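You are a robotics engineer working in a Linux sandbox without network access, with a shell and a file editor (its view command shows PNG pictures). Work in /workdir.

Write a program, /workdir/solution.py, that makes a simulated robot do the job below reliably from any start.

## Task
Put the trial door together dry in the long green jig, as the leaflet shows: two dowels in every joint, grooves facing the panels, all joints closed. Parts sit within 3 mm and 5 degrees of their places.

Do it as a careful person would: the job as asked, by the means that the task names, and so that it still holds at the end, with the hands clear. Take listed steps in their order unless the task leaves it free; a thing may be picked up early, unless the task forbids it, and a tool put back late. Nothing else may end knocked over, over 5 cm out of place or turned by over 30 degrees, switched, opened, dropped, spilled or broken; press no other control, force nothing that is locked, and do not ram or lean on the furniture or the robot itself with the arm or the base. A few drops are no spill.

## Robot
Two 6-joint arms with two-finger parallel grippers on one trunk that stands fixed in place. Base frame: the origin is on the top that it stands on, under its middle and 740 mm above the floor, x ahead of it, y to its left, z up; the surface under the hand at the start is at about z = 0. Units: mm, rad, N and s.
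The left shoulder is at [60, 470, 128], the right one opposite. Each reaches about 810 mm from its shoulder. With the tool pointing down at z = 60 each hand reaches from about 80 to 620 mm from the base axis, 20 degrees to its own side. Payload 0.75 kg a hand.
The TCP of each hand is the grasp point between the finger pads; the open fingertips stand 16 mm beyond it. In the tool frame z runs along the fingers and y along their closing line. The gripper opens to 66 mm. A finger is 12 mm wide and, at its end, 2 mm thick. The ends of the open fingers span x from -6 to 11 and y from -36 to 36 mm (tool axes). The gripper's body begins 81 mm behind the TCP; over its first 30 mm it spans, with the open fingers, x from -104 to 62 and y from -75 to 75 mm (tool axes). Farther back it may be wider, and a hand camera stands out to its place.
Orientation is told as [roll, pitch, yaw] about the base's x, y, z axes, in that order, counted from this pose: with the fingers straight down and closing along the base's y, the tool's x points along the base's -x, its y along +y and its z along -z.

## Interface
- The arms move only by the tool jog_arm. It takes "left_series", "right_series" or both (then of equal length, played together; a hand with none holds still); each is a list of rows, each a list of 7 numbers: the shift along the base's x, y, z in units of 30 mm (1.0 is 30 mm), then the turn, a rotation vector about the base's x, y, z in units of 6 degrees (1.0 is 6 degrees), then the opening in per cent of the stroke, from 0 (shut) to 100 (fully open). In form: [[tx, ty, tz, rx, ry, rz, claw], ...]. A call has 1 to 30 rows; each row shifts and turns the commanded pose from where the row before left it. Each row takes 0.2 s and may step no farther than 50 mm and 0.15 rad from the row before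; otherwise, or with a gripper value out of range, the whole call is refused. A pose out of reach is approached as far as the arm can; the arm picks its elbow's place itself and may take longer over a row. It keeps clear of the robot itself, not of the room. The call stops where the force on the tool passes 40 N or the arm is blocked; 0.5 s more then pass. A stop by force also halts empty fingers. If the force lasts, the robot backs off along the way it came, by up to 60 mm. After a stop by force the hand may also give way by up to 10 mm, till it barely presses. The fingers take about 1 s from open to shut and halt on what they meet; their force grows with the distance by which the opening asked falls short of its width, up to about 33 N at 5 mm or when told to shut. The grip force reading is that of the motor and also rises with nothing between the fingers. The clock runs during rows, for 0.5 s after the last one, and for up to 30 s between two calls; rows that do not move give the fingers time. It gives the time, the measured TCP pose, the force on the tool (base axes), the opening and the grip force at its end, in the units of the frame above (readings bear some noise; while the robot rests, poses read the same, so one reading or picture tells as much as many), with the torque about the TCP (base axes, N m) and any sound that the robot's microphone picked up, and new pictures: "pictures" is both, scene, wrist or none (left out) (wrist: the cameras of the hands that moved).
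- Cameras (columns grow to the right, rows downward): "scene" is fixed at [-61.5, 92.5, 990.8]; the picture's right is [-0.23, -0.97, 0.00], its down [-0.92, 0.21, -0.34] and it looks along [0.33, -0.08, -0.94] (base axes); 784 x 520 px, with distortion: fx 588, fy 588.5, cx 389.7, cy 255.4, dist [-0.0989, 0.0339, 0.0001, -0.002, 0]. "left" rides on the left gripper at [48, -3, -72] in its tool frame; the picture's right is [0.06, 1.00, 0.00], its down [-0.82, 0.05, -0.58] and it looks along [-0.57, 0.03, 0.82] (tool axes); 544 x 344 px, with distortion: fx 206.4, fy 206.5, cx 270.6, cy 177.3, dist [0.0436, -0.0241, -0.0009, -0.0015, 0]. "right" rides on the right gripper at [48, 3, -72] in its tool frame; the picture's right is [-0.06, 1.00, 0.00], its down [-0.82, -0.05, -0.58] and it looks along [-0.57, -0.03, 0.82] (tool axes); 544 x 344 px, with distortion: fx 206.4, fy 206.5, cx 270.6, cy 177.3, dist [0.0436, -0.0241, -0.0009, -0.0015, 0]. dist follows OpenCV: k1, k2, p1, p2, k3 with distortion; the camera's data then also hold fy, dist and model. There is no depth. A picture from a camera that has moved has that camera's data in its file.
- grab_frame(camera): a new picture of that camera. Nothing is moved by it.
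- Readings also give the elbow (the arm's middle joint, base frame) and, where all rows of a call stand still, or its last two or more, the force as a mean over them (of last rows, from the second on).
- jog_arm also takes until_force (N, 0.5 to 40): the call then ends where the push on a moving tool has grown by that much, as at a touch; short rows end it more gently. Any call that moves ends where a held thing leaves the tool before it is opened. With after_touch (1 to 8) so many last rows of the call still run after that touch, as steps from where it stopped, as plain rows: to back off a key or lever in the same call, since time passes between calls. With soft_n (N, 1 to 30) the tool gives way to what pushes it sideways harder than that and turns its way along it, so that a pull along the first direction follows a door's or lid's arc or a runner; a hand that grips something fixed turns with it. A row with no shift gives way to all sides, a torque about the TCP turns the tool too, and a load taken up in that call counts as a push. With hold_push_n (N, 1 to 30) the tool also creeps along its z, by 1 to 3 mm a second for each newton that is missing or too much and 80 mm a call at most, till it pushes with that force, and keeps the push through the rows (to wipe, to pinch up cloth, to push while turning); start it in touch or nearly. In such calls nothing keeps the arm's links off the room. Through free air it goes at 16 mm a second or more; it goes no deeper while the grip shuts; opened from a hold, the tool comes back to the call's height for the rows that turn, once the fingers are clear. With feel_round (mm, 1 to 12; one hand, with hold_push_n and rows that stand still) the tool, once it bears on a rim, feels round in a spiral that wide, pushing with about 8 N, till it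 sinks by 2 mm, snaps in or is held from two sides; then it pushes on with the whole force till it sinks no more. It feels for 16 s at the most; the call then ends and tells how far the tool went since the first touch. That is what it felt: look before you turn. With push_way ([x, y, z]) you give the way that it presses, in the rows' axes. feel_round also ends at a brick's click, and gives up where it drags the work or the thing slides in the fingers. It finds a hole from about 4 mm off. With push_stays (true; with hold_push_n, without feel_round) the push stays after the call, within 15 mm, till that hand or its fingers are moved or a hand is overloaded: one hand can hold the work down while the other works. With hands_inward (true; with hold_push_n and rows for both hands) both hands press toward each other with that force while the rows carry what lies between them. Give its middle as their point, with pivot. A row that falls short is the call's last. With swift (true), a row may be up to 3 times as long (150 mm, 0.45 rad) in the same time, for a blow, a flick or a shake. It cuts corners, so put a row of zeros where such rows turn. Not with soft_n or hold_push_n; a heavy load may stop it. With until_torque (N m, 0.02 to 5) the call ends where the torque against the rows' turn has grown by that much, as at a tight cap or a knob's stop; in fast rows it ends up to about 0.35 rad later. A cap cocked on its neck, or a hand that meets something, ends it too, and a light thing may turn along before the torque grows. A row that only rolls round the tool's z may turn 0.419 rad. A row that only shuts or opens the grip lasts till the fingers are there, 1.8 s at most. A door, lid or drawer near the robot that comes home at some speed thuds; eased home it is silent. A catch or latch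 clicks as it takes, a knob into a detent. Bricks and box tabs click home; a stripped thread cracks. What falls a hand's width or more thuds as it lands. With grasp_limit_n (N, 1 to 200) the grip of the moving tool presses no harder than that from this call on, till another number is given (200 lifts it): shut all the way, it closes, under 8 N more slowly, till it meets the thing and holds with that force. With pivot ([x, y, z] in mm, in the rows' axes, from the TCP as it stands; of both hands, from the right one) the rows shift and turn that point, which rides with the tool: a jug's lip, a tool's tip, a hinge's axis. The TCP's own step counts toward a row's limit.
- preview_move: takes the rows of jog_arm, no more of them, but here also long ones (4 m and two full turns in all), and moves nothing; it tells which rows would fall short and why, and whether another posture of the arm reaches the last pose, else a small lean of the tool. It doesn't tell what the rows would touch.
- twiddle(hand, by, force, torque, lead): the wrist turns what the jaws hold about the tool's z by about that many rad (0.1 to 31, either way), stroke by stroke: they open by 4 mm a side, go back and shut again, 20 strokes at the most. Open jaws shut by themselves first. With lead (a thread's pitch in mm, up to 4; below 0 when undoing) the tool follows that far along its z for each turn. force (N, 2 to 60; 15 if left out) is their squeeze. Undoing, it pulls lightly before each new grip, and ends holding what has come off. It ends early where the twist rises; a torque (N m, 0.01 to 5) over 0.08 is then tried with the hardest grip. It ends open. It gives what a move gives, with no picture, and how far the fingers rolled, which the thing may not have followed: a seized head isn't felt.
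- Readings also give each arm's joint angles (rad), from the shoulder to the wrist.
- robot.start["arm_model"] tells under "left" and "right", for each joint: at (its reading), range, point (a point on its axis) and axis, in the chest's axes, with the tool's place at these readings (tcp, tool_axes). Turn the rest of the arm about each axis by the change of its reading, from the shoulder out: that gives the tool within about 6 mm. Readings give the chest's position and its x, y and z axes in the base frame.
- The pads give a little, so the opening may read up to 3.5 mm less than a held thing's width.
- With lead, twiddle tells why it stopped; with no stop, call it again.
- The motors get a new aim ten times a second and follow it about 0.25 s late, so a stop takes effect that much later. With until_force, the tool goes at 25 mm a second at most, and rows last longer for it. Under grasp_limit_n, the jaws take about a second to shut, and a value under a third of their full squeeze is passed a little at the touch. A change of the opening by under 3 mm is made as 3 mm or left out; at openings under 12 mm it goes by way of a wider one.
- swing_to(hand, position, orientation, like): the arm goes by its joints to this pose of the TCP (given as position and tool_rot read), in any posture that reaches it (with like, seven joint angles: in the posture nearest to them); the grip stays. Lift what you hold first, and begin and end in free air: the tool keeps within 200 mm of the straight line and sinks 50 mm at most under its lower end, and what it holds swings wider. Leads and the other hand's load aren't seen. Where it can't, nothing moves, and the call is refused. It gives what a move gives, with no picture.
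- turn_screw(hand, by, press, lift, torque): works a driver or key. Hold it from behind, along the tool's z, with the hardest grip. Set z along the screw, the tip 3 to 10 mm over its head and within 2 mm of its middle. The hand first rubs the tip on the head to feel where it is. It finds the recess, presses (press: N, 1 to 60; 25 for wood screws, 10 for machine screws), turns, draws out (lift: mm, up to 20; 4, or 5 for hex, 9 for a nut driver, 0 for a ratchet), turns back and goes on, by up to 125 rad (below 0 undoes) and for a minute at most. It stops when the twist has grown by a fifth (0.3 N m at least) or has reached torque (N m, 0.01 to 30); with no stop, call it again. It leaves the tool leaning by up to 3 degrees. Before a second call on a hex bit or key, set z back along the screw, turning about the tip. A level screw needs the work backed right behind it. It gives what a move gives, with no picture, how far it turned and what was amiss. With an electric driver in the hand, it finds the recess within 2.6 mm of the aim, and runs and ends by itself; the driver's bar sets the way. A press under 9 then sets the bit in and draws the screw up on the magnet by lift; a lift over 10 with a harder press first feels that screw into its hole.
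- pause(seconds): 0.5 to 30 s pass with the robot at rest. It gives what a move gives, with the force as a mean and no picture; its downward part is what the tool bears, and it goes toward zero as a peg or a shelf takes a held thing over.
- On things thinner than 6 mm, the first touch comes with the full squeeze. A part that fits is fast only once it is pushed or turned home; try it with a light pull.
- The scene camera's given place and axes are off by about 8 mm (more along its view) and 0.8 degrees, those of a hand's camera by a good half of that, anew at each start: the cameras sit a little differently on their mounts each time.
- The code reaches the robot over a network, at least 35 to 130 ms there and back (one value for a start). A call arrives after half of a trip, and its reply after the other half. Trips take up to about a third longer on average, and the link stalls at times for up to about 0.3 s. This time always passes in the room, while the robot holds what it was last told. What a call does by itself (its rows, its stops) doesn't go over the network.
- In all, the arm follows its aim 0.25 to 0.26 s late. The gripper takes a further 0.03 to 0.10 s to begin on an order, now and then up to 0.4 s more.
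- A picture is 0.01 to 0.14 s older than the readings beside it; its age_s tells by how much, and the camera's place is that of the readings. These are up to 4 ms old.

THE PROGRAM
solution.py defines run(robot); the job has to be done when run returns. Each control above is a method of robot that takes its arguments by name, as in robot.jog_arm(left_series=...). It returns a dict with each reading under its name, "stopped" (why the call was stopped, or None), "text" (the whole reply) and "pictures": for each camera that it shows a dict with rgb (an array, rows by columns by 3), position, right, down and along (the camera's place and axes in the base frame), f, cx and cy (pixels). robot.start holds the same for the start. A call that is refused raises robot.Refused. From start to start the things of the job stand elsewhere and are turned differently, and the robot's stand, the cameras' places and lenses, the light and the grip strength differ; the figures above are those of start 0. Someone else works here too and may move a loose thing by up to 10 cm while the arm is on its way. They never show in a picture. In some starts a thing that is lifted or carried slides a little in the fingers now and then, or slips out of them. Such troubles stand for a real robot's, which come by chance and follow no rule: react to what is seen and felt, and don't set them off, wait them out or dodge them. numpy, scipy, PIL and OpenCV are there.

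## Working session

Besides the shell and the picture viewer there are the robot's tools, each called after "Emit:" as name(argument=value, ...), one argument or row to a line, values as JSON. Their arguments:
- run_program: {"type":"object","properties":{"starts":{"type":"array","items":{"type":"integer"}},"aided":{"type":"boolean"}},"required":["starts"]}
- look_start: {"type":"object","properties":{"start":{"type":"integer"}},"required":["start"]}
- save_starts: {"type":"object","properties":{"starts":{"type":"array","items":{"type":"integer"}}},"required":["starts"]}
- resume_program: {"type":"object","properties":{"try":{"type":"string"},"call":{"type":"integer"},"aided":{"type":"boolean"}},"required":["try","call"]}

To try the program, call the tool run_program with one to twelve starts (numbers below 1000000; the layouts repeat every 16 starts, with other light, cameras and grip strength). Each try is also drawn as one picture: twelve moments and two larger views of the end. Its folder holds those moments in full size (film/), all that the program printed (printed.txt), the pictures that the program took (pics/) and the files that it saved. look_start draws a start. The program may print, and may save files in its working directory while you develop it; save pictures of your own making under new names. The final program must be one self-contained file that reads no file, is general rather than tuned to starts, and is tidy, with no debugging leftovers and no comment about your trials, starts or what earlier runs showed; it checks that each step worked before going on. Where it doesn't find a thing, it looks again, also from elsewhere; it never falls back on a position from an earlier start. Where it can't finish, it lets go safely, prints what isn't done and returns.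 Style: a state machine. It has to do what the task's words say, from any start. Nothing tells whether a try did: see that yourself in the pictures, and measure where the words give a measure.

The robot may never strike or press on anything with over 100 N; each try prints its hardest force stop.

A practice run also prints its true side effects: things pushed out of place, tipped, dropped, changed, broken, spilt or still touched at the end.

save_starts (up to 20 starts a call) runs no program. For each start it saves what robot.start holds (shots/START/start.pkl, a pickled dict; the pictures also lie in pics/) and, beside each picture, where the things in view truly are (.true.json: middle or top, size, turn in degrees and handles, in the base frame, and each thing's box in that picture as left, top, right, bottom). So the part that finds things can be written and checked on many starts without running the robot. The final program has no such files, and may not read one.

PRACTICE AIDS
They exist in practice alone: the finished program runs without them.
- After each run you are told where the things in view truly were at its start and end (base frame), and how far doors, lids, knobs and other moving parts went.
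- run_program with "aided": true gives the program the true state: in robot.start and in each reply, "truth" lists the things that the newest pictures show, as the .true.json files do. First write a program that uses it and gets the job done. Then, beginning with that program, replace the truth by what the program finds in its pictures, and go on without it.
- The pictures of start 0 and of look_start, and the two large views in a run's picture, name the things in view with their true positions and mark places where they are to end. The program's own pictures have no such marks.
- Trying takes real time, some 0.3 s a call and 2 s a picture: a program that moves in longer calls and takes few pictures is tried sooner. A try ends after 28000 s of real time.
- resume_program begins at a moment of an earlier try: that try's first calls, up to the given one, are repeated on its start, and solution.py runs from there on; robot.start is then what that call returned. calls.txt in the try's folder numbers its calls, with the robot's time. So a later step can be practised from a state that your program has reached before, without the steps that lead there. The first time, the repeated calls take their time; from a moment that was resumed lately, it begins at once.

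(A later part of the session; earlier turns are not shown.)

View /workdir/pics/ends_085.png

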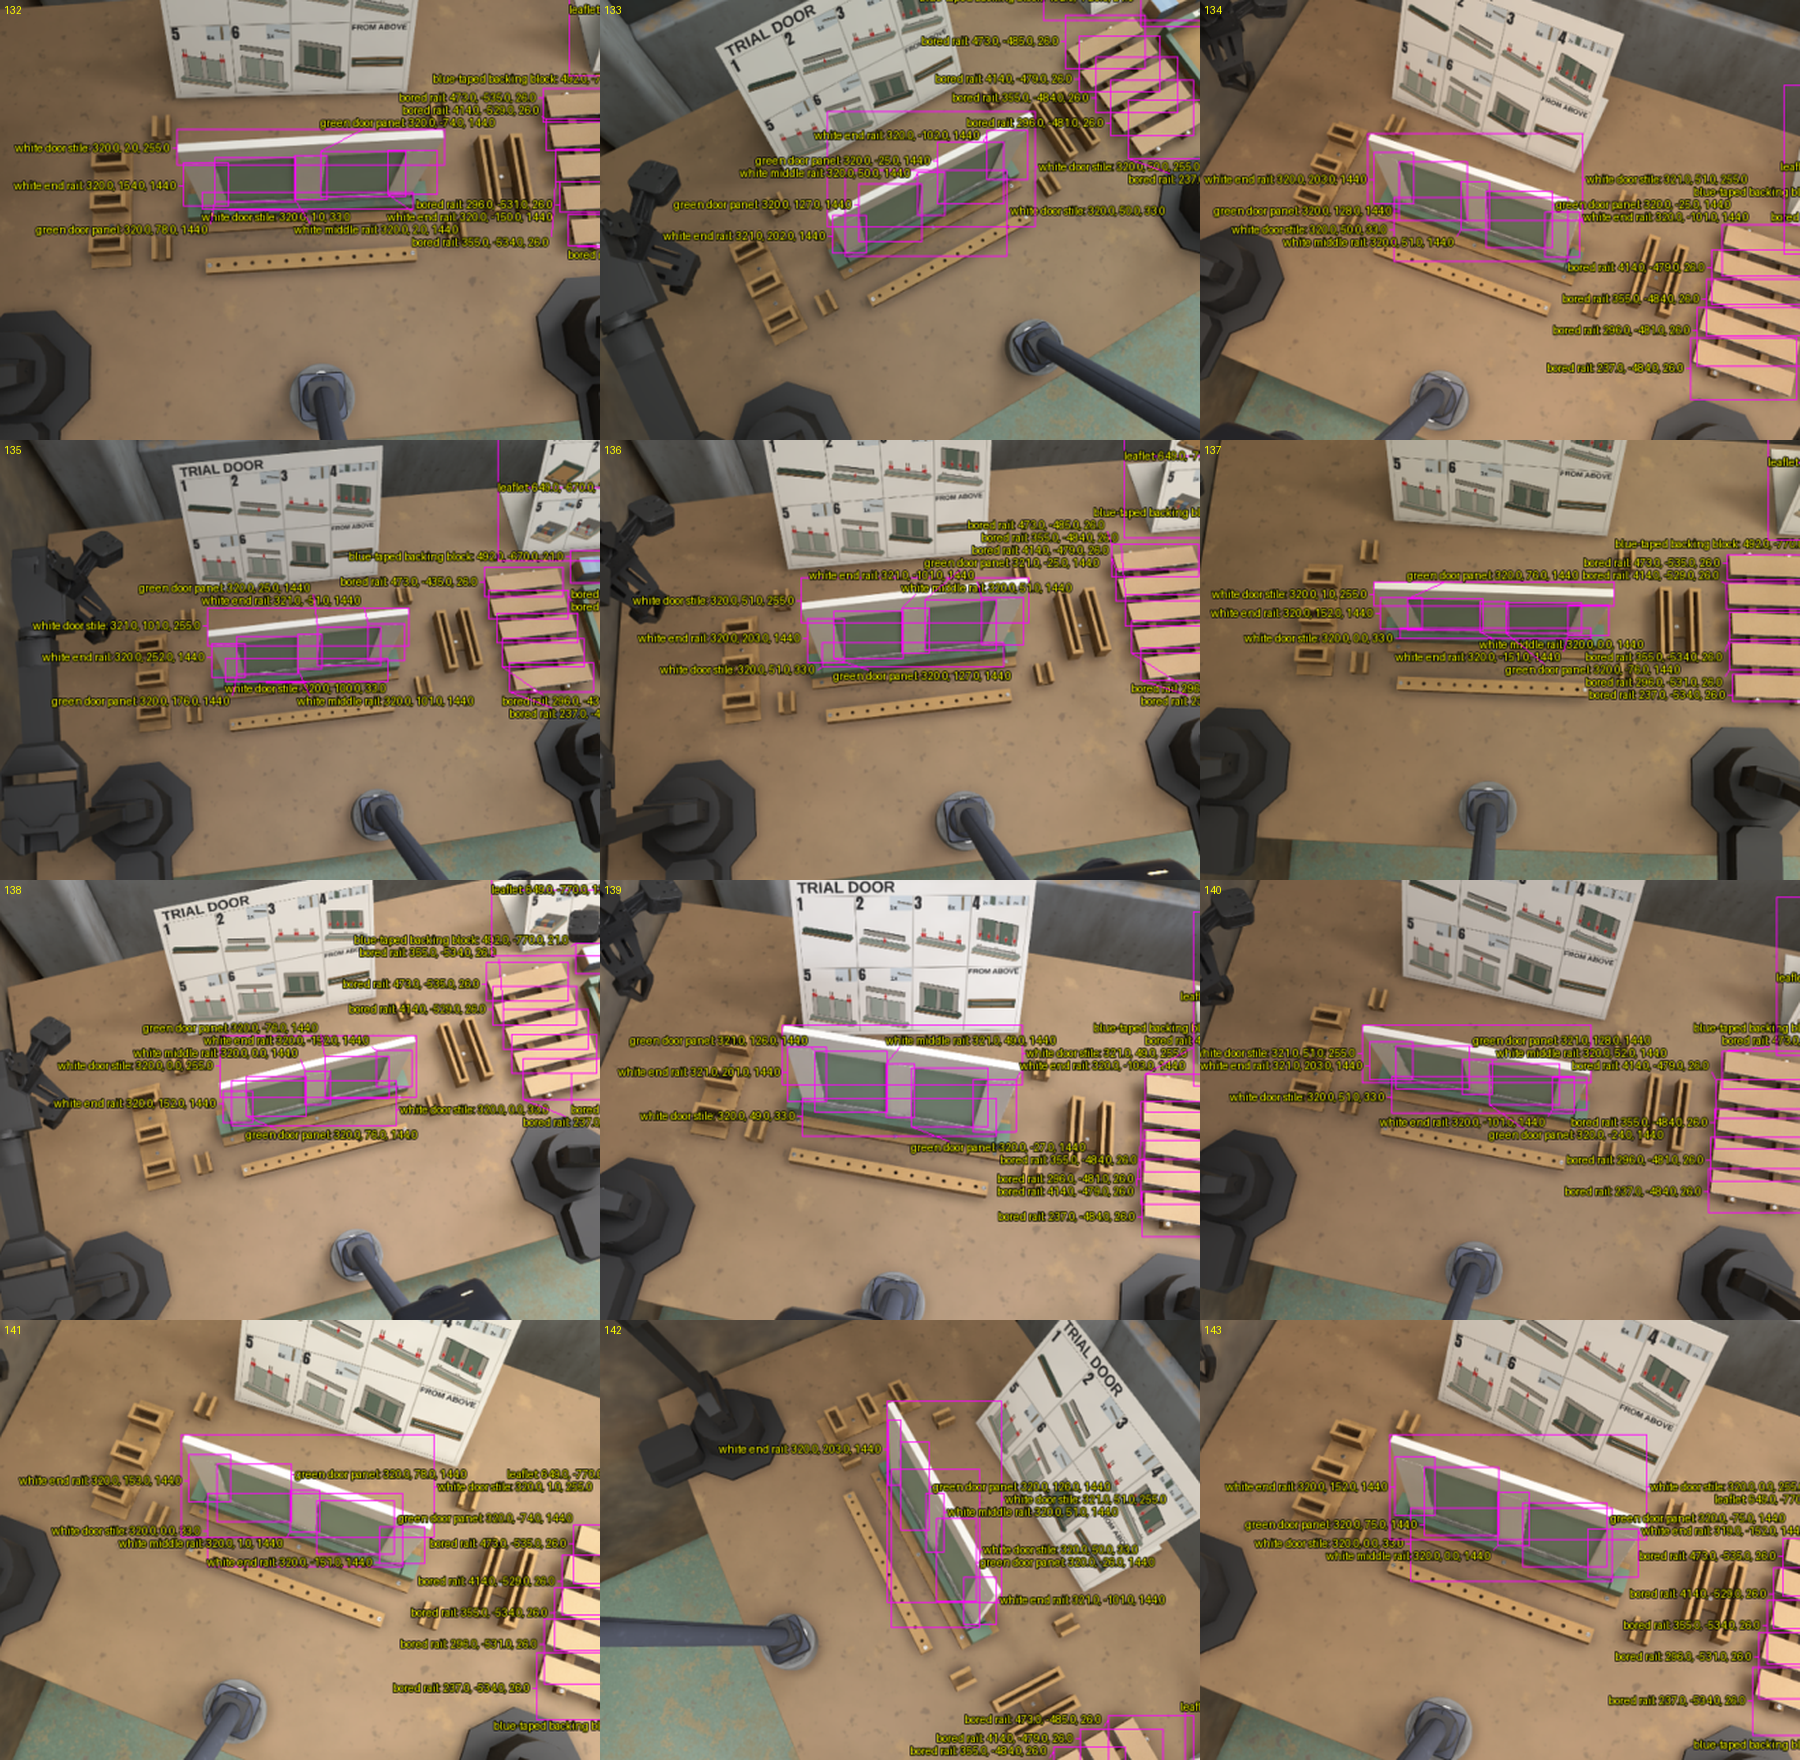

